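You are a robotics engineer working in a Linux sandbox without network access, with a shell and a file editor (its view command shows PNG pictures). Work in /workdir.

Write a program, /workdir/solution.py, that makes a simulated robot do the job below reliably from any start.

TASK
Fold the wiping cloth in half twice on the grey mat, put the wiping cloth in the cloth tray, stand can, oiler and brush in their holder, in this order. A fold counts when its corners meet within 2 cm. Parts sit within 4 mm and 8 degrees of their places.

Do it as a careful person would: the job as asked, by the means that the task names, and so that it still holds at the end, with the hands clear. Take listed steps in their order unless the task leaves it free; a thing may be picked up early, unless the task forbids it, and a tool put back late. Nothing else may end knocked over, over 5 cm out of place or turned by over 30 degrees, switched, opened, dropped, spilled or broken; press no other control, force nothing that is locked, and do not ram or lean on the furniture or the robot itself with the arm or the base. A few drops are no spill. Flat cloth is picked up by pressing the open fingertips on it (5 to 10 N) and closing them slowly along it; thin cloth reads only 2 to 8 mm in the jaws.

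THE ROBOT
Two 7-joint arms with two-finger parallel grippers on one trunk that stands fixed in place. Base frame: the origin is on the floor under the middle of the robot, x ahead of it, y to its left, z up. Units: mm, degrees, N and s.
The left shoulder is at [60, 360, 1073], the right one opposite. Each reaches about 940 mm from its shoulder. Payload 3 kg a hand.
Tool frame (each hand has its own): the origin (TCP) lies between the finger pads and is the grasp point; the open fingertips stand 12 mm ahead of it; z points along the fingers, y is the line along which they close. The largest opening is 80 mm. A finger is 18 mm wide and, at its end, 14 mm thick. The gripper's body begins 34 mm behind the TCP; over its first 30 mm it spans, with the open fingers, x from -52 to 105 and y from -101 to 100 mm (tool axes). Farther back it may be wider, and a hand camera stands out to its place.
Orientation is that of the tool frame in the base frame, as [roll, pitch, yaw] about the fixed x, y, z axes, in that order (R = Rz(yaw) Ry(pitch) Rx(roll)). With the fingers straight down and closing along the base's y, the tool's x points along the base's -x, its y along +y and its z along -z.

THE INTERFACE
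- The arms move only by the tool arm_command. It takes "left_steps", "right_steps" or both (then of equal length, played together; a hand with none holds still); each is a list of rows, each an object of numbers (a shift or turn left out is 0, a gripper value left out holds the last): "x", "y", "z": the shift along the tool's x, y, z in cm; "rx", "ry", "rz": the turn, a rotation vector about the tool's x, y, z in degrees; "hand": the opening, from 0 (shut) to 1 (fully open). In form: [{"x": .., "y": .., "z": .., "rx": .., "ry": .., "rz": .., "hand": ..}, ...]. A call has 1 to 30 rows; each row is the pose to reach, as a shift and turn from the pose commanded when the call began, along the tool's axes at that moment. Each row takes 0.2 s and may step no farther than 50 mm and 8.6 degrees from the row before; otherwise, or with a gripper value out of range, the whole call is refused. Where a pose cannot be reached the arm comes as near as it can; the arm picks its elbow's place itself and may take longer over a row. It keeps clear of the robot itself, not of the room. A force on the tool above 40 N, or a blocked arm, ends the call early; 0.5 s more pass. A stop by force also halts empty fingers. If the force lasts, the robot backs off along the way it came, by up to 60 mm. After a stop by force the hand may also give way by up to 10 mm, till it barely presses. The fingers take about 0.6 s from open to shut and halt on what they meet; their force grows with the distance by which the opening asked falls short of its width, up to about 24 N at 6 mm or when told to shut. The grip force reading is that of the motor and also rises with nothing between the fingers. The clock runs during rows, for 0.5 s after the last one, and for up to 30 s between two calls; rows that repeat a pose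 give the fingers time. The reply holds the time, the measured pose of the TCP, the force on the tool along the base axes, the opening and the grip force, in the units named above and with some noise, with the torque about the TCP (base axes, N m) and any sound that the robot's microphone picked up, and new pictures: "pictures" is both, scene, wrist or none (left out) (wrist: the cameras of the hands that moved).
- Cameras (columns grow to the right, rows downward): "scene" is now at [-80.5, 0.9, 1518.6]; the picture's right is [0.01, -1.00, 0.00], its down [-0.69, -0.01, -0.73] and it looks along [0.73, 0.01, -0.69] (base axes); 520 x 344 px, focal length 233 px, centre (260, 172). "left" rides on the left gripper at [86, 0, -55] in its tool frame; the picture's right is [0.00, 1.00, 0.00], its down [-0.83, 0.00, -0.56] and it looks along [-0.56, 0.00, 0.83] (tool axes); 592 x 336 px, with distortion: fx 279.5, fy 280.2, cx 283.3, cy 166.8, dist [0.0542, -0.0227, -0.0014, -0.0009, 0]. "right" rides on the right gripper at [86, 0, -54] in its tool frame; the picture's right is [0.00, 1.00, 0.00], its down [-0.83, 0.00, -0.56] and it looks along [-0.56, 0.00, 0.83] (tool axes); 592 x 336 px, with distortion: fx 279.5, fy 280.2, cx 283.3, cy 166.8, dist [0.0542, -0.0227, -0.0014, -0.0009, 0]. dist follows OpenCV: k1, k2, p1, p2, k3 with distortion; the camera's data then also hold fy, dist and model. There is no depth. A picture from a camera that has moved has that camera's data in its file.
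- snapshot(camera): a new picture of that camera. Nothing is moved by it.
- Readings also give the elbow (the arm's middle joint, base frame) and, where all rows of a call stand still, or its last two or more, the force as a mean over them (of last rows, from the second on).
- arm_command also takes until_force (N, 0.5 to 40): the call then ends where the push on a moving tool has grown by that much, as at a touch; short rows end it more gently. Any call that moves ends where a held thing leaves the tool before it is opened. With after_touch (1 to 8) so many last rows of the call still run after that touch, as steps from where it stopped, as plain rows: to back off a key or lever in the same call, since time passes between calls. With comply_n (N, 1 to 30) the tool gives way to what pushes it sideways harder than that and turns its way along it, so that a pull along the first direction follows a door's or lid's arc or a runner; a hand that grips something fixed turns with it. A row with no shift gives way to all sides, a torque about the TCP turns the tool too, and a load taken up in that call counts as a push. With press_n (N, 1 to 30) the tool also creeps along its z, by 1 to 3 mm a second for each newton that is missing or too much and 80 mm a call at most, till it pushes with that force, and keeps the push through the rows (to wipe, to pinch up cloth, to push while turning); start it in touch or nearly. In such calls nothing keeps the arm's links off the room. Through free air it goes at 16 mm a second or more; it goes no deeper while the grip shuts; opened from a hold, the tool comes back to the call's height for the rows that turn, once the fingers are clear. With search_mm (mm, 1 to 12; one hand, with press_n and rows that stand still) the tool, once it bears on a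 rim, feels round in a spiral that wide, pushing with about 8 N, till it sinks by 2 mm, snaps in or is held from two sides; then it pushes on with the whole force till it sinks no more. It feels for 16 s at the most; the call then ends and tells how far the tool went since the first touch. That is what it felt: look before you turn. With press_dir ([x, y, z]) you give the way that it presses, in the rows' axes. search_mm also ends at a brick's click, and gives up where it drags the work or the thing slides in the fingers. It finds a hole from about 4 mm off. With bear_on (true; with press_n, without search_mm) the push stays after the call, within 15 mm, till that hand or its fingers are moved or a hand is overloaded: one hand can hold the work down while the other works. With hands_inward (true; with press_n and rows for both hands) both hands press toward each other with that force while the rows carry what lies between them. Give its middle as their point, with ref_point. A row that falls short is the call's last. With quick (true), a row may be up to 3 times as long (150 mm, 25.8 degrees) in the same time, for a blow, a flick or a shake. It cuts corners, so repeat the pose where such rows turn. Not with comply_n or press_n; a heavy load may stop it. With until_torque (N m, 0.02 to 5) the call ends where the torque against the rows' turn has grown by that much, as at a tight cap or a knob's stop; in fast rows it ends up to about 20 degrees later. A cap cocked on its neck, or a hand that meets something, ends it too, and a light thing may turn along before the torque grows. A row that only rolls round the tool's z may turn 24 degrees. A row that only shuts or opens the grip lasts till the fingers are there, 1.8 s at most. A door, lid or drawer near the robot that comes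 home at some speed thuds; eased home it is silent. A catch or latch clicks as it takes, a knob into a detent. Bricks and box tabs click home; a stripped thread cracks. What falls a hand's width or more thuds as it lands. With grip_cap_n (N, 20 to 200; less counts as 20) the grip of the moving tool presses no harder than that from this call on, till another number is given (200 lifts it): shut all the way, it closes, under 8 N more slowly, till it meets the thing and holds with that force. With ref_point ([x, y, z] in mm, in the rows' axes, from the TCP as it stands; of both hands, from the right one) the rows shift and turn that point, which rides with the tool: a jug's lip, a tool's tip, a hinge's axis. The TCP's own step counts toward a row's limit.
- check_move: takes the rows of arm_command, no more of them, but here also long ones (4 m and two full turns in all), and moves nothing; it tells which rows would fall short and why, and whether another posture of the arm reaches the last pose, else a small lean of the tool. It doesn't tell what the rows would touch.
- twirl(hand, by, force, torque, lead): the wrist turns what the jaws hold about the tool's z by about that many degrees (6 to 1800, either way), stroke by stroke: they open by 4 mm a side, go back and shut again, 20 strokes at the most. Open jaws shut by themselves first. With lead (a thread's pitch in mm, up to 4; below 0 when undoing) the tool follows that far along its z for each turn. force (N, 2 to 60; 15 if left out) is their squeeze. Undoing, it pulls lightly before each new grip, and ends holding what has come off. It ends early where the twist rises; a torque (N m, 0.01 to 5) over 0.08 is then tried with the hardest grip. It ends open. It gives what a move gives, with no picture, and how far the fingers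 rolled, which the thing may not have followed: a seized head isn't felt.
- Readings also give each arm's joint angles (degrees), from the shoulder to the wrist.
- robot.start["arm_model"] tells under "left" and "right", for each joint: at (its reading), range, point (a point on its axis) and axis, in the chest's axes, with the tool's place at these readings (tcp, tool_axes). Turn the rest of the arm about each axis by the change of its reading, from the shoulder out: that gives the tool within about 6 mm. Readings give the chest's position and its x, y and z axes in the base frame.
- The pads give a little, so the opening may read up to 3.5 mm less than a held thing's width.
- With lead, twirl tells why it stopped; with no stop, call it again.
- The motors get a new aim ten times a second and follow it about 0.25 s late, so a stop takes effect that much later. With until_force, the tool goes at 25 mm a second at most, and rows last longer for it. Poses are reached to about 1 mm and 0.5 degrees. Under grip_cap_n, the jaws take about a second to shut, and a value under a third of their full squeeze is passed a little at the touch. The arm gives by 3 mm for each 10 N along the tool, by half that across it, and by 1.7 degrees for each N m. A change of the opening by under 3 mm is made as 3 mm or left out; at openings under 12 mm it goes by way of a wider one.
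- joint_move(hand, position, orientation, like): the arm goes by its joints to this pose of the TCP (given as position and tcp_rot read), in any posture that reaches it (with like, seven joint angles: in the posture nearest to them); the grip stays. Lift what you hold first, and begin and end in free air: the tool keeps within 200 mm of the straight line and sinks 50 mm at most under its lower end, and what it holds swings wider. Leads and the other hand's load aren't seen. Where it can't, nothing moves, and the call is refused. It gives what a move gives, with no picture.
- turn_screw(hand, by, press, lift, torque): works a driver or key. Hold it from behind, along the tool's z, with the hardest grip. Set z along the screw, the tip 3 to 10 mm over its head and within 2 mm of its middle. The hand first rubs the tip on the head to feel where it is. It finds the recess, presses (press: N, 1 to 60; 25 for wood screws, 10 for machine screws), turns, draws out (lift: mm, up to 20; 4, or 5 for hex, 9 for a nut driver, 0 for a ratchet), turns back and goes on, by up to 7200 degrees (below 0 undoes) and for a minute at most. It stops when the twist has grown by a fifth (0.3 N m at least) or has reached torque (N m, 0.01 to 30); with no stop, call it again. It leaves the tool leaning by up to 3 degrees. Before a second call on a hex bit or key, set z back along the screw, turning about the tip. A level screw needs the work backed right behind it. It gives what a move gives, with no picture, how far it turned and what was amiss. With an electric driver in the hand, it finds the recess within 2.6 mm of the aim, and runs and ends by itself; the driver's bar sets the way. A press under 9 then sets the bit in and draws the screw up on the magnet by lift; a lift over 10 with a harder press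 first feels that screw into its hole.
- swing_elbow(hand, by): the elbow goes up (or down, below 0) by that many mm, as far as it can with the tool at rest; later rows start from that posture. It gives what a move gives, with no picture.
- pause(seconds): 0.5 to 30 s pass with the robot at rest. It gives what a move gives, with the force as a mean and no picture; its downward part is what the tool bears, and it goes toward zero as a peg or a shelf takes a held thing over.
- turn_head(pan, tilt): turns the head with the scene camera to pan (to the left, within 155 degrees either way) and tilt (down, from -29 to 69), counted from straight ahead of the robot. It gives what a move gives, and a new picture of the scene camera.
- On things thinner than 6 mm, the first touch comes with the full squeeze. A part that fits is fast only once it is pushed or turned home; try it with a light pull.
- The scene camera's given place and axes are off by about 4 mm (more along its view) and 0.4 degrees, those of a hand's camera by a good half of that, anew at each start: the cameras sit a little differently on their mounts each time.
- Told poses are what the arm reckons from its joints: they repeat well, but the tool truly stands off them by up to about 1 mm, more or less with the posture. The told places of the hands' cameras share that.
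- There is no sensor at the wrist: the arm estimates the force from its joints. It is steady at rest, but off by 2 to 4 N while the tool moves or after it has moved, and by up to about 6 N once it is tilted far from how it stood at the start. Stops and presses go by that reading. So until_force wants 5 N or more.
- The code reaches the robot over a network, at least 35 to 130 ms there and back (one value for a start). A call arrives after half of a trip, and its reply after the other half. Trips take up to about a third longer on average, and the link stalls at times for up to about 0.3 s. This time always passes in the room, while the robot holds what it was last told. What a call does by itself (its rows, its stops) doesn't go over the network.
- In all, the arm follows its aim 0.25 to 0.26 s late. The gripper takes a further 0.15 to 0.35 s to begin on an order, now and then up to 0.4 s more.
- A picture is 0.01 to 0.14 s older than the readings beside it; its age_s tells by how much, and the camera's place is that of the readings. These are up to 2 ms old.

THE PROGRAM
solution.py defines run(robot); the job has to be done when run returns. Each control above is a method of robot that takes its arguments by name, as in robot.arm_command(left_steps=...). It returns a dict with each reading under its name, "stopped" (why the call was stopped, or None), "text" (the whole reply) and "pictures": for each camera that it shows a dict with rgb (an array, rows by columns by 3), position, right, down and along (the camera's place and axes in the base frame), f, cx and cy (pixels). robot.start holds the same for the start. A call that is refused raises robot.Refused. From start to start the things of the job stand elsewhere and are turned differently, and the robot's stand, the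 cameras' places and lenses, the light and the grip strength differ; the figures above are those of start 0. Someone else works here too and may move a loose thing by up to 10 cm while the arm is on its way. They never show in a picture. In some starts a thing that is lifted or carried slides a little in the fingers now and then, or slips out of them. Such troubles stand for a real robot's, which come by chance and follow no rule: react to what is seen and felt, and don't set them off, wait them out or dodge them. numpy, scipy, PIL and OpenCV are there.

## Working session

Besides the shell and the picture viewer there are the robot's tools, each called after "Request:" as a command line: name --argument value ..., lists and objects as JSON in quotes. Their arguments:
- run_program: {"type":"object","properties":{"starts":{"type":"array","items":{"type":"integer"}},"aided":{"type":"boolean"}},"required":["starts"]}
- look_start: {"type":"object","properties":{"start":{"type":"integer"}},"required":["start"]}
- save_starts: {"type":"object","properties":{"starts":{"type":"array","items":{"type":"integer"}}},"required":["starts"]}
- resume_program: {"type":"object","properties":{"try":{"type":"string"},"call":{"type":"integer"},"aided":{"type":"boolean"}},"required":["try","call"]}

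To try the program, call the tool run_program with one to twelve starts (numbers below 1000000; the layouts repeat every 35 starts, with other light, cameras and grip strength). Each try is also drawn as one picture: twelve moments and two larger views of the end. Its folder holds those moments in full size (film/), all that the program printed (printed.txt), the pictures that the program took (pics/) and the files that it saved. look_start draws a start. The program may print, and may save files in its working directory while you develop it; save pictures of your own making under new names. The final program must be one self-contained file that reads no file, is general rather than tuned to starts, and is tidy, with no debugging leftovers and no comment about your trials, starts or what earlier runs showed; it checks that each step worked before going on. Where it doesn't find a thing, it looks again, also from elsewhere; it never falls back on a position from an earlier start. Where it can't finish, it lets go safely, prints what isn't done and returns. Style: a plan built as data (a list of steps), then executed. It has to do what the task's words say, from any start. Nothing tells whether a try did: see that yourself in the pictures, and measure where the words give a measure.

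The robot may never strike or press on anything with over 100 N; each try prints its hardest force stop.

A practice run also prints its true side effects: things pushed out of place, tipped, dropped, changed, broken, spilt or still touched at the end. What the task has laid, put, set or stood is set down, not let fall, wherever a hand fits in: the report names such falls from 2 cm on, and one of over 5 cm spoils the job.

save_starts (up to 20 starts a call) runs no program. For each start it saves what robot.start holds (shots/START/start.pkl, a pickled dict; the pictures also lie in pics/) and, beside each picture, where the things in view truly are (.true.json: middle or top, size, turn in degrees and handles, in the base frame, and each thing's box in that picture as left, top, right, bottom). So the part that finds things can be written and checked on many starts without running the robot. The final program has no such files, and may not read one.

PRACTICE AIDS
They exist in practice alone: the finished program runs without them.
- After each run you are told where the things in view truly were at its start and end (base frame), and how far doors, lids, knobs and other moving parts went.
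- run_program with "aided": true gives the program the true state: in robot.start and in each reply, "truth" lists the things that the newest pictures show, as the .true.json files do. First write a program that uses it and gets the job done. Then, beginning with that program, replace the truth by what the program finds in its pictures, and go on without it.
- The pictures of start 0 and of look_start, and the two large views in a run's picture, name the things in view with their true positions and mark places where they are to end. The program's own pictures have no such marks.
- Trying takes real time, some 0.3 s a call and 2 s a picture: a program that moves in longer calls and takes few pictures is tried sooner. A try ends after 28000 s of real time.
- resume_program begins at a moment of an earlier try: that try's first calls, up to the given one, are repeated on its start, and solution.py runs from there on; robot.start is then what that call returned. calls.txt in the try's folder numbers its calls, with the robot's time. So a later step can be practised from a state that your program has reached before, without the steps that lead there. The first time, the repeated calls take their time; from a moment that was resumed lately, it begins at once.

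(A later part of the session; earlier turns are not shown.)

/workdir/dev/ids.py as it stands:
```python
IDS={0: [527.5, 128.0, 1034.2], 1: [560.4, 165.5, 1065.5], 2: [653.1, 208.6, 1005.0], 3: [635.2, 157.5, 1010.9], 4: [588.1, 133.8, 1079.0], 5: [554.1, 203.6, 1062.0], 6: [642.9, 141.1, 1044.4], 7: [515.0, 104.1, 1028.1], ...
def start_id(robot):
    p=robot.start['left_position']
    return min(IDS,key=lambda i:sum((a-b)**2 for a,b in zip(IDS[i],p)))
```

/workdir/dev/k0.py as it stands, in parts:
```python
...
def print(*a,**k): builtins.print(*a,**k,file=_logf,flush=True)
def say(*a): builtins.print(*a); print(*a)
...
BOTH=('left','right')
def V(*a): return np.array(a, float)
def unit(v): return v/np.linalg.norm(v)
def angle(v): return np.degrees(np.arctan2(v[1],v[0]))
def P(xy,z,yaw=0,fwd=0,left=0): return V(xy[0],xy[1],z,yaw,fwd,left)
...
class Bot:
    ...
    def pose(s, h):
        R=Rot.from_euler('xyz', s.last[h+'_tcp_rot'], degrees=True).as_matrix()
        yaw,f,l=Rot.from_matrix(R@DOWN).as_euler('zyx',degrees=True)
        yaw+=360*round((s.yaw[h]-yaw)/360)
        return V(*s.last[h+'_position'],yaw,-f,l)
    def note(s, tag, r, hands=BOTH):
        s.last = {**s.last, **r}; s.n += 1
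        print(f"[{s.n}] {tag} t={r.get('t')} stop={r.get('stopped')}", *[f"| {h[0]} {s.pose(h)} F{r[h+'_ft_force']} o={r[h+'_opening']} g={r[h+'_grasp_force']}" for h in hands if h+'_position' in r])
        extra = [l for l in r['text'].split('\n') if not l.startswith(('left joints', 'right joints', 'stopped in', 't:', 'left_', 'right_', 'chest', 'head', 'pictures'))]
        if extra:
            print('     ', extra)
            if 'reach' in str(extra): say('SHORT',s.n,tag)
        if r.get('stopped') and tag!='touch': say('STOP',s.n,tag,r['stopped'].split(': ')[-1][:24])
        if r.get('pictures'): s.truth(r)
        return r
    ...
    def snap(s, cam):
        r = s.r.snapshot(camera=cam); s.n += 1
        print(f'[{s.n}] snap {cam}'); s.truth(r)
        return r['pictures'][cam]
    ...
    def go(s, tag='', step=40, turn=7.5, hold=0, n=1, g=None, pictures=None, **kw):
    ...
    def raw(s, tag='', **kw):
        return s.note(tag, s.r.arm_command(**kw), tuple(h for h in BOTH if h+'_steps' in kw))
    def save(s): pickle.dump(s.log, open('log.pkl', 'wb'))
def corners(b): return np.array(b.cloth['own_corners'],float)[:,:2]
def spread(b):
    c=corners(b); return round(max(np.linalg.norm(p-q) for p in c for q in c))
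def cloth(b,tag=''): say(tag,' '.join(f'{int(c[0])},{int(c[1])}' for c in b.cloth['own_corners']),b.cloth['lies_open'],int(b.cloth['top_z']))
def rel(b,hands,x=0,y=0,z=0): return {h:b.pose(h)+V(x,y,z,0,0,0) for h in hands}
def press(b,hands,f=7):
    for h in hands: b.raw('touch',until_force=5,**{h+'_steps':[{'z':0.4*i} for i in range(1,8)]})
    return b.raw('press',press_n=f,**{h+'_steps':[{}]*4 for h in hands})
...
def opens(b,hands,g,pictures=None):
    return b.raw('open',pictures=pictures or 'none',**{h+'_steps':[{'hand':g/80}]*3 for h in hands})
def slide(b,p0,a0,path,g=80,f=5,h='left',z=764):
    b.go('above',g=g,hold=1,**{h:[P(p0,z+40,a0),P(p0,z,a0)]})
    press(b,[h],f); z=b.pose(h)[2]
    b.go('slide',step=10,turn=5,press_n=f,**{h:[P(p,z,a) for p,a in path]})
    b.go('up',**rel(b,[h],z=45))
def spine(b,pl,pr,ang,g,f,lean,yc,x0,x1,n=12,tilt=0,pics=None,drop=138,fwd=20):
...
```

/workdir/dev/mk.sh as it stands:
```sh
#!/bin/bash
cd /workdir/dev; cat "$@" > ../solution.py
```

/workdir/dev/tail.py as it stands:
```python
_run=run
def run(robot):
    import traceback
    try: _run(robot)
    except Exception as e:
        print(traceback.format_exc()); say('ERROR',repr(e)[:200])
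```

View /workdir/pics/m.png

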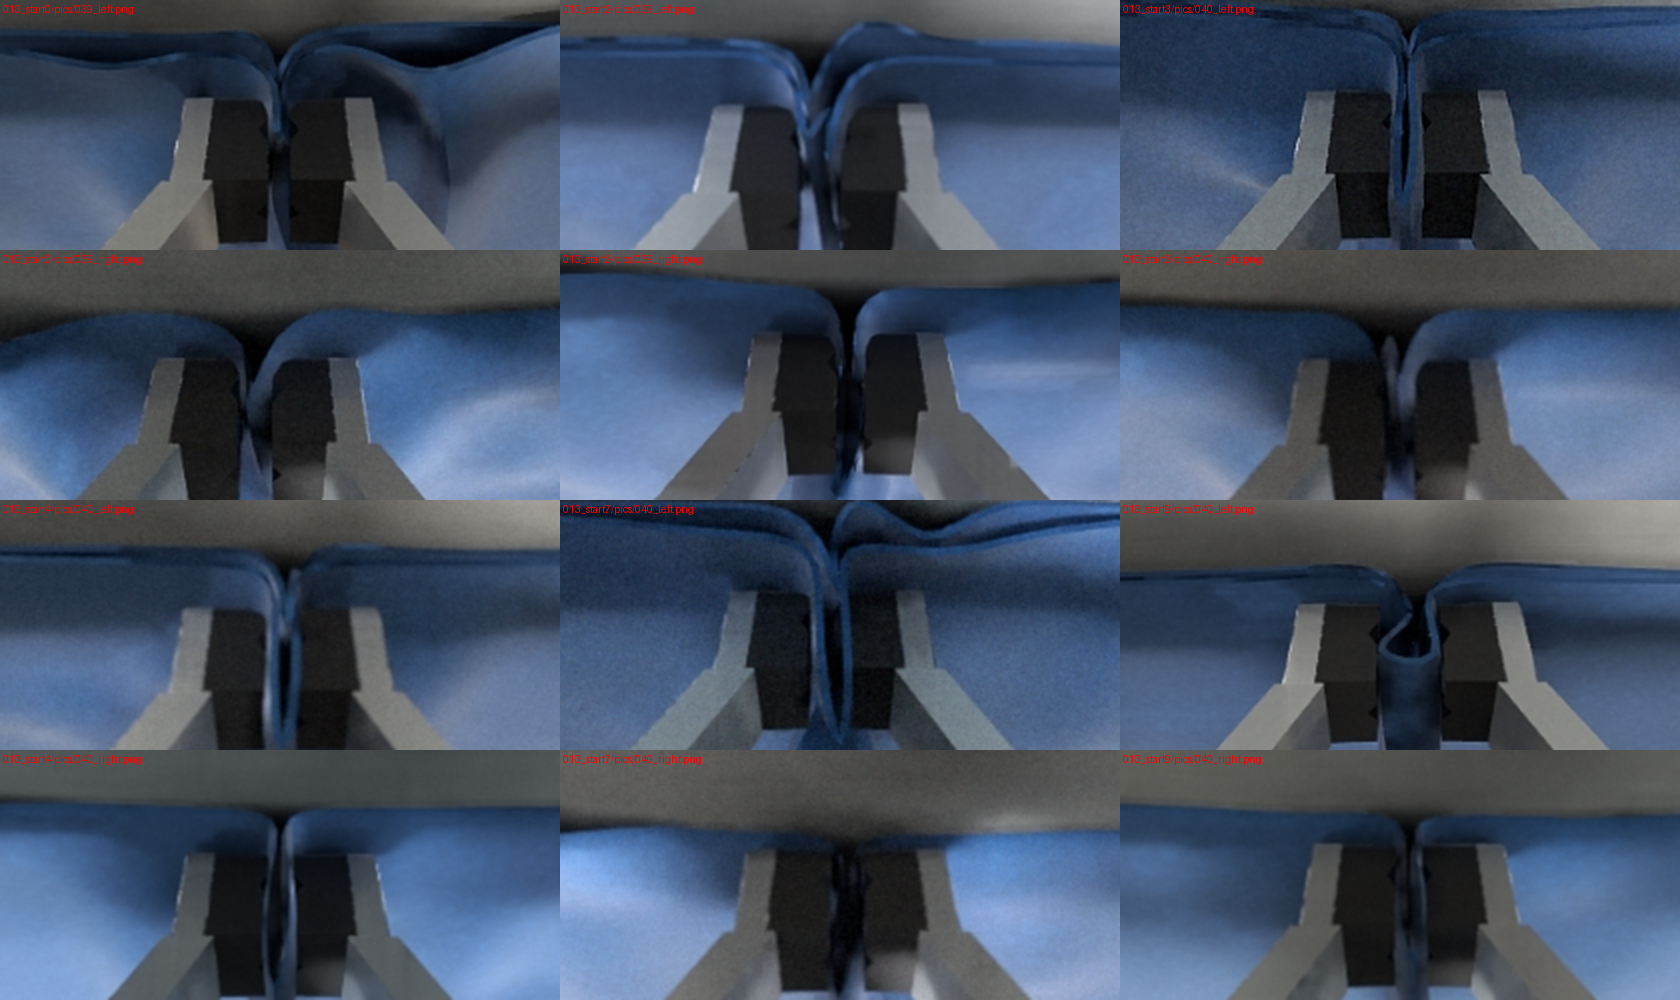

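```bash
cd /workdir/dev; cat > e10.py <<'E'
def gather(b,ops,f,pictures='wrist'):
    n=max(1,int(min(abs(a-c) for a,c in ops.values() if a!=c)/3.3))
    return b.raw('pinch',press_n=f,pictures=pictures,**{h+'_steps':[{'hand':float(g)/80} for g in np.linspace(a,c,n+1)[1:]] for h,(a,c) in ops.items()})
def final(b,hands,g1):
    for _ in range(4):
        r=b.raw('shut',**{h+'_steps':[{'hand':g1/80}]*2 for h in hands})
        if not r['stopped']: break
    return ' '.join(f"{r[h+'_opening']}/{r[h+'_grasp_force']:.0f}" for h in hands)
def run(robot):
    b = Bot(robot); k=start_id(robot)
    o=dict(g=70,f=10,ll=9,lr=9,il=18,ir=18,tilt=0,lead=0,pre=0,turn=-90,g1=3)
    v={0:{},1:dict(g=80),2:dict(f=15),3:dict(tilt=-1),4:dict(g=80,f=15,tilt=-.5),5:dict(lead=20),6:dict(pre=1,g=64),7:dict(pre=2),8:dict(turn=90),9:dict(ll=2,lr=16,il=17,ir=17)}[k]
    o.update(v); say(v); globals().update({'_'+a:c for a,c in o.items()})
    A,B,C,D=corners(b); u=unit(A-B); v=V(u[1],-u[0])
    slide(b,(A+B)/2+50*v,angle(v),[((615,160),0)])
    b.go('view',left=P((600,170),950),g=60,pictures='wrist')
    A,B,C,D=corners(b); u=unit(A+D-B-C); v=V(u[1],-u[0]); ang=angle(v)
    spine(b,(A+D)/2-14*u,(B+C)/2+14*u,ang,40,2.8,7,0,160,725,1)
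    b.go('view',left=P((600,170),950),right=P((560,-120),950,90),g=60,pictures='wrist')
    A,B,C,D=corners(b); u=unit(A+D-B-C); v=V(u[1],-u[0]); ang=angle(v); c=(A+B+C+D)/4+v*74; sg=_turn/90
    if _pre==2:
        b.go('above',g=80,hold=1,left=[P(c+u*d,z,ang-90,0,-8) for d,z in((110,850),(80,790),(80,763))],right=[P(c-u*d,z,ang+90,0,8) for d,z in((110,850),(80,790),(80,763))])
        press(b,BOTH,7); z=b.pose('left')[2]
        b.go('push',step=3,press_n=7,left=P(c+u*62,z,ang-90,0,-8),right=P(c-u*62,z,ang+90,0,8))
        b.go('up',**rel(b,BOTH,z=60)); b.go('view',left=P((600,170),950),right=P((560,-120),950,90),g=60,pictures='wrist'); cloth(b,'pushed')
    slide(b,c,ang,[((700,160),15*sg),((711,150),75*sg),((711,120),90*sg)])
    if sg>0: b.go('view',left=P((711,200),900,0),g=60)
    b.go('view',left=P((711,230),900,-90),g=60,pictures='wrist')
    A,B,C,D=corners(b); v=unit(A+D-B-C)*-sg; u=V(-v[1],v[0]); ang=angle(v); p=(A+B+C+D)/4; c0=corners(b); tr=[]
    def track(): tr.append('.'.join(map(str,np.abs(corners(b)-c0)[:,0].astype(int))))
    side=u*sg; po=p+side*(_il if sg<0 else _ir); ps=p+side*(147-(_ir if sg<0 else _il)); pl,pr=(po,ps) if sg<0 else (ps,po)
    if _pre==1:
        m=p+side*73
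        b.go('above',g=80,hold=1,left=[P(m,800,ang-90),P(m,763,ang-90)]); press(b,['left'],10); gather(b,{'left':(80,50)},10); track()
        b.go('up',**rel(b,['left'],y=0,z=50)); b.go('up',left=P((711,230),850,-90))
    pl=pl+u*12*np.sin(np.radians(_ll)); pr=pr-u*12*np.sin(np.radians(_lr)); g=_g
    b.go('above',g=g,hold=1,left=[P(pl+u*d,z,ang-90,_tilt,-_ll) for d,z in((30,850),(0,790),(0,765))],right=[P(pr-u*d,z,ang+90,_tilt,_lr) for d,z in((30,850),(0,790),(0,765))])
    r=press(b,BOTH,_f); say('tq',r['left_wrist_torque'],r['right_wrist_torque'])
    gl=gr=g
    if _lead: gather(b,{'right':(g,g-_lead)},_f); gr-=_lead; track()
    for t in (.2,.45,.7,1):
        a,c=g+(12-g)*t,min(gr,g-_lead+(12-g+_lead)*t); gather(b,{'left':(gl,a),'right':(gr,c)},_f); gl,gr=a,c; track()
    o=final(b,BOTH,_g1); b.snap('left'); track(); say(*tr,o)
    W=np.linalg.norm((b.pose('left')-b.pose('right'))[:2]); yc=115; x1=718
    def both(*pts): return dict(left=[P((x,yc+W/2),z,-90,0,-_ll) for x,z in pts],right=[P((x,yc-W/2),z,90,0,_lr) for x,z in pts])
    b.go('lift',step=15,**rel(b,BOTH,z=70)); xm=b.pose('left')[0]
    b.go('lift',step=20,hold=2,pictures='wrist',**both((xm,925),(515,925),(515,815))); say('hang',*[int(815-c[2]) for c in b.cloth['own_corners']])
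    b.go('lay',step=12,**both((580,790),(x1-50,772),(x1,765)))
    opens(b,BOTH,30); b.go('up',step=15,**rel(b,BOTH,x=5,z=60))
    b.go('view',left=P((580,140),900),right=P((560,-120),950,90),g=80,pictures='wrist'); cloth(b,f'fold2 [{spread(b)}]')
    b.save()
E
sed -i "s/if r.get('stopped') and tag!='touch'/if r.get('stopped') and tag!='touch' and 'left the tool' not in r['stopped']/" k0.py
./mk.sh k0.py k1.py ids.py e10.py tail.py; for k in 5 6 7 8; do python3 mock.py $k -q| cut -c1-150 | grep -E "ERR|fold2"; done
```

```text
fold2 [408] 604,327 633,33 926,79 899,343 0.95 765
fold2 [408] 604,327 633,33 926,79 899,343 0.95 765
fold2 [408] 604,327 633,33 926,79 899,343 0.95 765
fold2 [408] 604,327 633,33 926,79 899,343 0.95 765
```

Request:
run_program --starts '[0,1,2,3,4,5,6,7,8,9]' --aided true

```text
start 0: the program ran to its end; ended at 90 s after 40 calls; force stops 0; side effects: none; picture: runs/014_start0/film.png
truly, at the start (base frame, mm): wiping cloth middle [765.0, 195.0, 742.0], its own corners [[604.0, 327.0, 741.0], [633.0, 33.0, 741.0], [926.0, 79.0, 741.0], [899.0, 343.0, 741.0]], 95% lying open; grey mat top [760.0, 200.0, 740.0], turned -90.0 degrees; cloth tray top [818.0, -135.0, 744.0], turned -90.0 degrees; cleaner can middle [654.0, -308.0, 802.0], turned -65.0 degrees; oiler middle [858.0, -324.0, 792.0], turned -79.0 degrees; dusting brush middle [785.0, -331.0, 799.0], turned -78.0 degrees
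truly, at the end (base frame, mm): wiping cloth middle [675.0, 120.0, 745.0], its own corners [[616.0, 195.0, 741.0], [600.0, 187.0, 744.0], [601.0, 188.0, 742.0], [603.0, 186.0, 741.0]], 26% lying open; grey mat top [760.0, 200.0, 740.0], turned -90.0 degrees; cloth tray top [818.0, -135.0, 744.0], turned -90.0 degrees; cleaner can middle [654.0, -308.0, 802.0], turned -65.0 degrees; oiler middle [858.0, -324.0, 792.0], turned -79.0 degrees; dusting brush middle [785.0, -331.0, 799.0], turned -78.0 degrees; cloth tray middle [818.0, -135.0, 755.0], turned -90.0 degrees
{}
tq [0.03, 0.03, 0.13] [0.18, 0.11, 0.01]
3.8.8.4 10.15.15.11 18.22.23.18 26.32.33.27 30.36.37.29 4.8/7 4.8/7
hang 125 132 134 135
fold2 [18] 616,195 600,187 601,188 603,186 0.26 770

start 1: the program ran to its end; ended at 90 s after 41 calls; force stops 0; side effects: none; picture: runs/014_start1/film.png
truly, at the start (base frame, mm): wiping cloth middle [765.0, 195.0, 742.0], its own corners [[604.0, 327.0, 741.0], [633.0, 33.0, 741.0], [926.0, 79.0, 741.0], [899.0, 343.0, 741.0]], 95% lying open; grey mat top [760.0, 200.0, 740.0], turned -90.0 degrees; cloth tray top [818.0, -135.0, 744.0], turned -90.0 degrees; cleaner can middle [628.0, -323.0, 802.0], turned -94.0 degrees; oiler middle [731.0, -333.0, 792.0], turned -125.0 degrees; dusting brush middle [849.0, -315.0, 799.0], turned -89.0 degrees; cloth tray middle [818.0, -135.0, 755.0], turned -90.0 degrees
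truly, at the end (base frame, mm): wiping cloth middle [673.0, 119.0, 745.0], its own corners [[621.0, 203.0, 741.0], [599.0, 184.0, 743.0], [600.0, 183.0, 742.0], [601.0, 186.0, 741.0]], 27% lying open; grey mat top [760.0, 200.0, 740.0], turned -90.0 degrees; cloth tray top [818.0, -135.0, 744.0], turned -90.0 degrees; cleaner can middle [628.0, -323.0, 802.0], turned -94.0 degrees; oiler middle [731.0, -333.0, 792.0], turned -125.0 degrees; cloth tray middle [818.0, -135.0, 755.0], turned -90.0 degrees
{'g': 80}
tq [0.29, 0.08, 0.0] [-0.33, 0.18, -0.03]
5.9.9.5 13.18.18.13 22.27.26.22 36.37.36.32 48.36.36.33 5.4/9 4.1/19
hang 112 132 135 135
fold2 [29] 621,203 599,184 600,183 601,186 0.27 767

start 2: the program ran to its end; ended at 87 s after 40 calls; force stops 0; side effects: none; picture: runs/014_start2/film.png
truly, at the start (base frame, mm): wiping cloth middle [765.0, 195.0, 742.0], its own corners [[604.0, 327.0, 741.0], [633.0, 33.0, 741.0], [926.0, 79.0, 741.0], [899.0, 343.0, 741.0]], 95% lying open; grey mat top [760.0, 200.0, 740.0], turned -90.0 degrees; cloth tray top [818.0, -135.0, 744.0], turned -90.0 degrees; cleaner can middle [600.0, -264.0, 802.0], turned -120.0 degrees; oiler middle [651.0, -328.0, 792.0], turned -87.0 degrees; dusting brush middle [716.0, -311.0, 799.0], turned -97.0 degrees; cloth tray middle [818.0, -135.0, 755.0], turned -90.0 degrees
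truly, at the end (base frame, mm): wiping cloth middle [674.0, 118.0, 745.0], its own corners [[616.0, 194.0, 741.0], [600.0, 187.0, 745.0], [600.0, 187.0, 743.0], [596.0, 179.0, 741.0]], 26% lying open; grey mat top [760.0, 200.0, 740.0], turned -90.0 degrees; cloth tray top [818.0, -135.0, 744.0], turned -90.0 degrees; cleaner can middle [600.0, -264.0, 802.0], turned -120.0 degrees; oiler middle [651.0, -328.0, 792.0], turned -87.0 degrees; dusting brush middle [716.0, -311.0, 799.0], turned -97.0 degrees; cloth tray middle [818.0, -135.0, 755.0], turned -90.0 degrees
{'f': 15}
tq [-0.07, 0.16, 0.16] [-0.42, 0.2, 0.28]
3.10.10.3 10.17.17.10 19.24.24.19 26.33.33.25 30.38.37.27 4.6/10 4.4/8
hang 132 132 135 148
fold2 [25] 616,194 600,187 600,187 596,179 0.26 767

start 3: the program ran to its end; ended at 92 s after 40 calls; force stops 0; side effects: none; picture: runs/014_start3/film.png
truly, at the start (base frame, mm): wiping cloth middle [765.0, 195.0, 742.0], its own corners [[604.0, 327.0, 741.0], [633.0, 33.0, 741.0], [926.0, 79.0, 741.0], [899.0, 343.0, 741.0]], 95% lying open; grey mat top [760.0, 200.0, 740.0], turned -90.0 degrees; cloth tray top [818.0, -135.0, 744.0], turned -90.0 degrees; cleaner can middle [596.0, -336.0, 802.0], turned -70.0 degrees; oiler middle [828.0, -326.0, 792.0], turned -91.0 degrees; dusting brush middle [704.0, -327.0, 799.0], turned -98.0 degrees; cloth tray middle [818.0, -135.0, 755.0], turned -90.0 degrees
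truly, at the end (base frame, mm): wiping cloth middle [674.0, 120.0, 746.0], its own corners [[620.0, 200.0, 741.0], [598.0, 184.0, 743.0], [599.0, 183.0, 742.0], [605.0, 193.0, 741.0]], 26% lying open; grey mat top [760.0, 200.0, 740.0], turned -90.0 degrees; cloth tray top [818.0, -135.0, 744.0], turned -90.0 degrees; cleaner can middle [596.0, -336.0, 802.0], turned -70.0 degrees; oiler middle [828.0, -326.0, 792.0], turned -91.0 degrees; dusting brush middle [704.0, -327.0, 799.0], turned -98.0 degrees; cloth tray middle [818.0, -135.0, 755.0], turned -90.0 degrees
{'tilt': -1}
tq [0.26, -0.29, 0.12] [-0.25, -0.42, -0.14]
3.10.9.4 10.16.16.11 18.23.23.19 28.30.29.28 32.34.33.33 5.8/10 3.9/4
hang 112 132 134 133
fold2 [27] 620,200 598,184 599,183 605,193 0.26 770

start 4: the program ran to its end; ended at 92 s after 40 calls; force stops 0; side effects: none; picture: runs/014_start4/film.png
truly, at the start (base frame, mm): wiping cloth middle [765.0, 195.0, 742.0], its own corners [[604.0, 327.0, 741.0], [633.0, 33.0, 741.0], [926.0, 79.0, 741.0], [899.0, 343.0, 741.0]], 95% lying open; grey mat top [760.0, 200.0, 740.0], turned -90.0 degrees; cloth tray top [818.0, -135.0, 744.0], turned -90.0 degrees; cleaner can middle [586.0, -308.0, 802.0], turned -89.0 degrees; oiler middle [734.0, -287.0, 792.0], turned -116.0 degrees; dusting brush middle [706.0, -337.0, 799.0], turned -56.0 degrees; cloth tray middle [818.0, -135.0, 755.0], turned -90.0 degrees
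truly, at the end (base frame, mm): wiping cloth middle [676.0, 123.0, 745.0], its own corners [[628.0, 206.0, 741.0], [601.0, 190.0, 742.0], [602.0, 190.0, 741.0], [609.0, 193.0, 741.0]], 27% lying open; grey mat top [760.0, 200.0, 740.0], turned -90.0 degrees; cloth tray top [818.0, -135.0, 744.0], turned -90.0 degrees; cleaner can middle [586.0, -308.0, 802.0], turned -89.0 degrees; oiler middle [734.0, -287.0, 792.0], turned -116.0 degrees; dusting brush middle [706.0, -337.0, 799.0], turned -56.0 degrees; cloth tray middle [818.0, -135.0, 755.0], turned -90.0 degrees
{'g': 80, 'f': 15, 'tilt': -0.5}
tq [-0.34, 0.19, -0.07] [-0.08, -0.24, 0.01]
5.12.11.5 14.19.18.14 23.28.27.23 39.38.37.30 50.38.36.31 5.2/15 4.7/14
hang 116 130 134 134
fold2 [31] 628,206 601,190 602,190 609,193 0.27 771

start 5: the program ran to its end; ended at 92 s after 42 calls; force stops 0; side effects: none; picture: runs/014_start5/film.png
truly, at the start (base frame, mm): wiping cloth middle [765.0, 195.0, 742.0], its own corners [[604.0, 327.0, 741.0], [633.0, 33.0, 741.0], [926.0, 79.0, 741.0], [899.0, 343.0, 741.0]], 95% lying open; grey mat top [760.0, 200.0, 740.0], turned -90.0 degrees; cloth tray top [818.0, -135.0, 744.0], turned -90.0 degrees; cleaner can middle [646.0, -328.0, 802.0], turned -85.0 degrees; oiler middle [732.0, -332.0, 792.0], turned -68.0 degrees; dusting brush middle [739.0, -285.0, 799.0], turned -76.0 degrees
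truly, at the end (base frame, mm): wiping cloth middle [672.0, 121.0, 744.0], its own corners [[611.0, 196.0, 741.0], [601.0, 191.0, 745.0], [603.0, 191.0, 743.0], [590.0, 180.0, 741.0]], 27% lying open; grey mat top [760.0, 200.0, 740.0], turned -90.0 degrees; cloth tray top [818.0, -135.0, 744.0], turned -90.0 degrees; cleaner can middle [646.0, -328.0, 802.0], turned -85.0 degrees; oiler middle [732.0, -332.0, 792.0], turned -68.0 degrees; dusting brush middle [739.0, -285.0, 799.0], turned -76.0 degrees; cloth tray middle [818.0, -135.0, 755.0], turned -90.0 degrees
{'lead': 20}
tq [0.03, 0.45, -0.03] [-0.16, -0.1, 0.04]
1.1.1.1 4.7.7.5 12.14.14.13 19.22.22.19 27.32.31.22 31.36.35.22 4.9/9 4.6/8
hang 130 129 130 149
fold2 [26] 611,196 601,191 603,191 590,180 0.27 760

start 6: the program ran to its end; ended at 99 s after 46 calls; force stops 0; side effects: none; picture: runs/014_start6/film.png
truly, at the start (base frame, mm): wiping cloth middle [765.0, 195.0, 742.0], its own corners [[604.0, 327.0, 741.0], [633.0, 33.0, 741.0], [926.0, 79.0, 741.0], [899.0, 343.0, 741.0]], 95% lying open; grey mat top [760.0, 200.0, 740.0], turned -90.0 degrees; cloth tray top [818.0, -135.0, 744.0], turned -90.0 degrees; cleaner can middle [593.0, -320.0, 802.0], turned -77.0 degrees; oiler middle [790.0, -349.0, 792.0], turned -107.0 degrees; dusting brush middle [780.0, -280.0, 799.0], turned -112.0 degrees; cloth tray middle [818.0, -135.0, 755.0], turned -90.0 degrees
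truly, at the end (base frame, mm): wiping cloth middle [682.0, 119.0, 744.0], its own corners [[611.0, 183.0, 741.0], [614.0, 191.0, 744.0], [615.0, 189.0, 743.0], [589.0, 172.0, 741.0]], 28% lying open; grey mat top [760.0, 200.0, 740.0], turned -90.0 degrees; cloth tray top [818.0, -135.0, 744.0], turned -90.0 degrees; cleaner can middle [593.0, -320.0, 802.0], turned -77.0 degrees; oiler middle [790.0, -349.0, 792.0], turned -107.0 degrees; dusting brush middle [780.0, -280.0, 799.0], turned -112.0 degrees; cloth tray middle [818.0, -135.0, 755.0], turned -90.0 degrees
{'pre': 1, 'g': 64}
tq [0.0, -0.14, 0.03] [-0.01, 0.16, 0.06]
13.15.15.13 17.21.20.17 24.28.27.24 30.34.34.30 34.41.41.32 31.45.44.29 4.5/13 4.5/9
hang 130 116 120 148
fold2 [31] 611,183 614,191 615,189 589,172 0.28 758

start 7: the program ran to its end; ended at 106 s after 48 calls; force stops 0; side effects: none; picture: runs/014_start7/film.png
truly, at the start (base frame, mm): wiping cloth middle [765.0, 195.0, 742.0], its own corners [[604.0, 327.0, 741.0], [633.0, 33.0, 741.0], [926.0, 79.0, 741.0], [899.0, 343.0, 741.0]], 95% lying open; grey mat top [760.0, 200.0, 740.0], turned -90.0 degrees; cloth tray top [818.0, -135.0, 744.0], turned -90.0 degrees; cleaner can middle [611.0, -287.0, 802.0], turned -114.0 degrees; oiler middle [692.0, -314.0, 792.0], turned -59.0 degrees; dusting brush middle [764.0, -346.0, 799.0], turned -54.0 degrees
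truly, at the end (base frame, mm): wiping cloth middle [677.0, 115.0, 744.0], its own corners [[623.0, 188.0, 741.0], [585.0, 174.0, 743.0], [585.0, 174.0, 741.0], [617.0, 185.0, 742.0]], 28% lying open; grey mat top [760.0, 200.0, 740.0], turned -90.0 degrees; cloth tray top [818.0, -135.0, 744.0], turned -90.0 degrees; cleaner can middle [611.0, -287.0, 802.0], turned -114.0 degrees; dusting brush middle [764.0, -346.0, 799.0], turned -54.0 degrees; cloth tray middle [818.0, -135.0, 755.0], turned -90.0 degrees
{'pre': 2}
pushed 590,291 595,24 597,26 593,294 0.46 767
tq [0.05, -0.13, -0.11] [-0.08, 0.48, 0.15]
4.6.6.5 12.14.14.12 20.21.21.20 28.29.29.29 28.33.32.29 6.6/13 5.4/7
hang 118 147 149 122
fold2 [40] 623,188 585,174 585,174 617,185 0.28 759

start 8: the program ran to its end; ended at 100 s after 41 calls; force stops 0; side effects: none; picture: runs/014_start8/film.png
truly, at the start (base frame, mm): wiping cloth middle [765.0, 195.0, 742.0], its own corners [[604.0, 327.0, 741.0], [633.0, 33.0, 741.0], [926.0, 79.0, 741.0], [899.0, 343.0, 741.0]], 95% lying open; grey mat top [760.0, 200.0, 740.0], turned -90.0 degrees; cloth tray top [818.0, -135.0, 744.0], turned -90.0 degrees; cleaner can middle [646.0, -303.0, 802.0], turned -76.0 degrees; oiler middle [798.0, -352.0, 792.0], turned -103.0 degrees; dusting brush middle [818.0, -302.0, 799.0], turned -71.0 degrees; cloth tray middle [818.0, -135.0, 755.0], turned -90.0 degrees
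truly, at the end (base frame, mm): wiping cloth middle [673.0, 110.0, 744.0], its own corners [[601.0, 35.0, 746.0], [608.0, 42.0, 741.0], [604.0, 46.0, 742.0], [600.0, 37.0, 744.0]], 26% lying open; grey mat top [760.0, 200.0, 740.0], turned -90.0 degrees; cloth tray top [818.0, -135.0, 744.0], turned -90.0 degrees; cleaner can middle [646.0, -303.0, 802.0], turned -76.0 degrees; oiler middle [798.0, -352.0, 792.0], turned -103.0 degrees; dusting brush middle [818.0, -302.0, 799.0], turned -71.0 degrees; cloth tray middle [818.0, -135.0, 755.0], turned -90.0 degrees
{'turn': 90}
tq [0.19, 0.36, 0.14] [0.04, 0.14, 0.17]
9.4.3.9 16.11.10.16 23.19.18.23 34.27.26.33 46.30.29.35 6.2/17 5.9/9
hang 110 131 134 133
fold2 [11] 601,35 608,42 604,46 600,37 0.26 764

start 9: the program ran to its end; ended at 89 s after 41 calls; force stops 0; side effects: none; picture: runs/014_start9/film.png
truly, at the start (base frame, mm): wiping cloth middle [765.0, 195.0, 742.0], its own corners [[604.0, 327.0, 741.0], [633.0, 33.0, 741.0], [926.0, 79.0, 741.0], [899.0, 343.0, 741.0]], 95% lying open; grey mat top [760.0, 200.0, 740.0], turned -90.0 degrees; cloth tray top [818.0, -135.0, 744.0], turned -90.0 degrees; cleaner can middle [641.0, -308.0, 802.0], turned -69.0 degrees; oiler middle [719.0, -327.0, 792.0], turned -75.0 degrees; dusting brush middle [799.0, -278.0, 799.0], turned -113.0 degrees
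truly, at the end (base frame, mm): wiping cloth middle [682.0, 192.0, 754.0], its own corners [[740.0, 197.0, 741.0], [557.0, 278.0, 741.0], [726.0, 113.0, 748.0], [720.0, 183.0, 742.0]], 31% lying open; cloth tray top [818.0, -135.0, 744.0], turned -90.0 degrees; cleaner can middle [641.0, -308.0, 802.0], turned -69.0 degrees; dusting brush middle [799.0, -278.0, 799.0], turned -113.0 degrees; cloth tray middle [818.0, -135.0, 755.0], turned -90.0 degrees
{'ll': 2, 'lr': 16, 'il': 17, 'ir': 17}
tq [-0.05, 0.0, -0.04] [-0.28, 0.17, 0.1]
4.2.7.2 10.4.14.8 18.9.20.13 26.12.22.17 30.12.24.19 6.2/12 4.2/2
hang 66 153 6 59
fold2 [236] 740,197 557,278 726,113 720,183 0.31 789
```

```bash
cd /workdir; python3 - <<'E'
import json
out=[]
for k in range(35):
    t=json.load(open(f'shots/{k}/pics/000_scene.true.json'))['things']
    for x in t:
        r={'cleaner can':20,'oiler':14,'dusting brush':11}.get(x['name'])
        if r:
            p=x.get('middle') or x.get('centre'); out.append((round(p[1]+r),round(p[0]),x['name'][:3],k))
print(sorted(out,reverse=True)[:14]); print([ (n,min(o[1] for o in out if o[2]==n),max(o[1] for o in out if o[2]==n)) for n in('cle','oil','dus')])
E
cd dev; cat > k2.py <<'E'
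def gather(b,hands,g0,g1,f):
    n=max(1,int((g0-g1)/3.3))
    return b.raw('pinch',press_n=f,**{h+'_steps':[{'hand':float(g)/80} for g in np.linspace(g0,g1,n+1)[1:]] for h in hands})
def final(b,hands,g0,g1,up=0,pictures='none'):
    if up: b.raw('ease',**{h+'_steps':[{'z':-up/10}] for h in hands})
    for _ in range(5):
        g0=max(b.last[h+'_opening'] for h in hands); n=max(1,int((g0-g1)/4))
        r=b.raw('shut',pictures=pictures,**{h+'_steps':[{'hand':float(g)/80} for g in [*np.linspace(g0,g1,n+1)[1:],g1]] for h in hands})
        if not r['stopped']: break
    return ' '.join(f"{r[h+'_opening']}/{r[h+'_grasp_force']:.0f}" for h in hands)
def spine(b,pl,pr,ang,g,gm,up,g1,f,lean,yc,x1,pull=0,pics=None):
    u=unit(pl-pr); off=12*np.sin(np.radians(lean)); pl=pl+off*u; pr=pr-off*u
    b.go('above',g=g,hold=1,left=[P(pl+u*d,z,ang-90,0,-lean) for d,z in((30,850),(0,790),(0,764))],right=[P(pr-u*d,z,ang+90,0,lean) for d,z in((30,850),(0,790),(0,764))])
    c0=corners(b)
    press(b,BOTH,f); gather(b,BOTH,g,gm,f); o=final(b,BOTH,gm,g1,up,pics or 'none'); d=np.abs(corners(b)-c0)[:,0].astype(int)
    W=np.linalg.norm((b.pose('left')-b.pose('right'))[:2])+pull
    def both(*pts): return dict(left=[P((x,yc+W/2),z,-90,0,-lean) for x,z in pts],right=[P((x,yc-W/2),z,90,0,lean) for x,z in pts])
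    b.go('lift',step=15,**rel(b,BOTH,z=70))
    xm=b.pose('left')[0]
    r=b.go('lift',step=20,hold=2,pictures=pics,**both((xm,925),(515,925),(515,815)))
    if pics: say(o,'>',r['left_opening'],r['right_opening'],'gath',*d,'hang',*[int(815-c[2]) for c in b.cloth['own_corners']])
    b.go('lay',step=12,**both((580,790),(x1-50,774),(x1,765+max(0,up-3))))
    opens(b,BOTH,30)
    b.go('up',step=15,**rel(b,BOTH,x=5,z=60))
def first(b,sg=1):
    A,B,C,D=corners(b); u=unit(A-B); v=V(u[1],-u[0])
    slide(b,(A+B)/2+50*v,angle(v),[((615,160),0)])
    b.go('view',left=P((600,170),950),g=60,pictures='wrist')
    A,B,C,D=corners(b); u=unit(A+D-B-C); v=V(u[1],-u[0]); ang=angle(v)
    spine(b,(A+D)/2-14*u,(B+C)/2+14*u,ang,40,11,0,2.5,7,0,160,725,1)
    b.go('view',left=P((600,170),950),right=P((560,-120),950,90),g=60,pictures='wrist')
    A,B,C,D=corners(b); u=unit(A+D-B-C); v=V(u[1],-u[0]); ang=angle(v); c=(A+B+C+D)/4+v*74
    slide(b,c,ang,[((700,160),15*sg),((711,150),75*sg),((711,120),90*sg)])
    if sg>0: b.go('view',left=P((711,200),900,0),g=60)
    b.go('view',left=P((711,230),900,-90),g=60,pictures='wrist')
def second(b,g,gm,up,g1=3,f=10,sg=1,lean=9,iso=18,iss=18,bias=0):
    A,B,C,D=corners(b); v=unit(A+D-B-C)*-sg; u=V(-v[1],v[0]); ang=angle(v); p=(A+B+C+D)/4+v*bias
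    po=p+u*sg*iso; ps=p+u*sg*(147-iss); pl,pr=(po,ps) if sg<0 else (ps,po)
    spine(b,pl,pr,ang,g,gm,up,g1,f,lean,100,712,0,'wrist')
    b.go('view',left=P((580,140),900),right=P((560,-120),950,90),g=80,pictures='wrist'); cloth(b,f'fold2 [{spread(b)}]')
def carry(b,T,g=50,out=12,g1=3,tilt=15,sg=1):
    R=['right']; c=corners(b).mean(0)+V(73,73*sg)
    if T=='side':
        slide(b,c,0,[((700,100),-30),((735,85),-90)],g=60,z=768); c=V(735,85)
        b.go('away',left=P((560,380),950),g=80)
        p=c-V(0,73-g/2+out)
        b.go('above',right=[P(p,850),P(p,768)],g=g,hold=1); press(b,R,6); gather(b,R,g,14,6); o=final(b,R,14,g1,0,'wrist'); s0=spread(b); zc=805
        b.go('drag',right=[P(p+V(5,-5),790),P(p+V(25,-25),zc),P((792,-60),zc),P((812,-115),792,0,3,-5),P((815,-175),772,0,4,-tilt)],step=10,pictures='wrist'); say('grab',o,s0,spread(b))
        opens(b,R,25); b.go('up',step=10,right=[b.pose('right')+V(0,-5,10,0,0,0),P((815,-160),850,0,4,-tilt)])
    else:
        b.go('away',left=P((560,380),950),g=80)
        p=c+V(73-g/2+out,0)
        b.go('above',right=[P(p,850,90),P(p,768,90)],g=g,hold=1); press(b,R,6); gather(b,R,g,14,6); o=final(b,R,14,g1,0,'wrist'); s0=spread(b)
        b.go('lift',right=[P(p+V(-10,0),810,90),P(p+V(-60,0),880,90),P(p+V(-80,-30),950,90),P((565,-128),950,90),P((565,-128),875,90)],step=20,hold=2,pictures='wrist')
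        b.go('drag',right=[P((660,-128),835,90),P((770,-128),805,90,3),P((862,-128),773,90,tilt)],step=10,pictures='wrist'); say('grab',o,s0,spread(b))
        opens(b,R,25); b.go('up',step=10,right=[b.pose('right')+V(5,0,12,0,3,0),P((850,-128),850,90,tilt)])
    b.go('view',right=P((720,-135),920,0),g=80,pictures='wrist'); cloth(b,f'tray [{spread(b)}]')
E
cat > e11.py <<'E'
def run(robot):
    b = Bot(robot); k=start_id(robot)
    v={0:((70,12,0),('side',50,12)),
       1:((70,28,7),('near',50,12)),
       2:((80,28,7),('side',44,10)),
       3:((80,34,9),('near',44,10)),
       4:((70,22,6),('side',40,8,0)),
       5:((60,22,6),('near',40,8,0)),
       6:((60,12,0),('side',60,15)),
       7:((80,24,11),('near',60,15)),
       8:((74,28,5),('side',50,16,0)),
       9:((64,28,7),('near',50,16,0))}[k]
    say(v)
    first(b); second(b,*v[0])
    if spread(b)<40 and b.cloth['top_z']>740: carry(b,*v[1])
    b.save()
E
sed -i 's/spread(b)<40/spread(b)<900/' e11.py; ./mk.sh k0.py k2.py ids.py e11.py tail.py; for k in 0 1; do python3 mock.py $k -q| cut -c1-150 | grep -E "ERR|tray"; done;  sed -i 's/spread(b)<900/spread(b)<40/' e11.py; ./mk.sh k0.py k2.py ids.py e11.py tail.py
```

```text
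[(-244, 600, 'cle', 2), (-252, 596, 'cle', 10), (-255, 626, 'cle', 12), (-257, 652, 'cle', 27), (-261, 675, 'oil', 20), (-263, 821, 'dus', 26), (-264, 728, 'oil', 22), (-264, 714, 'oil', 33), (-264, 631, 'cle', 17), (-264, 625, 'cle', 34), (-264, 614, 'oil', 32), (-267, 799, 'dus', 9), (-267, 611, 'cle', 7), (-269, 780, 'dus', 6)]
[('cle', 586, 776), ('oil', 604, 858), ('dus', 704, 866)]
tray [408] 604,327 633,33 926,79 899,343 0.95 765
tray [408] 604,327 633,33 926,79 899,343 0.95 765
```

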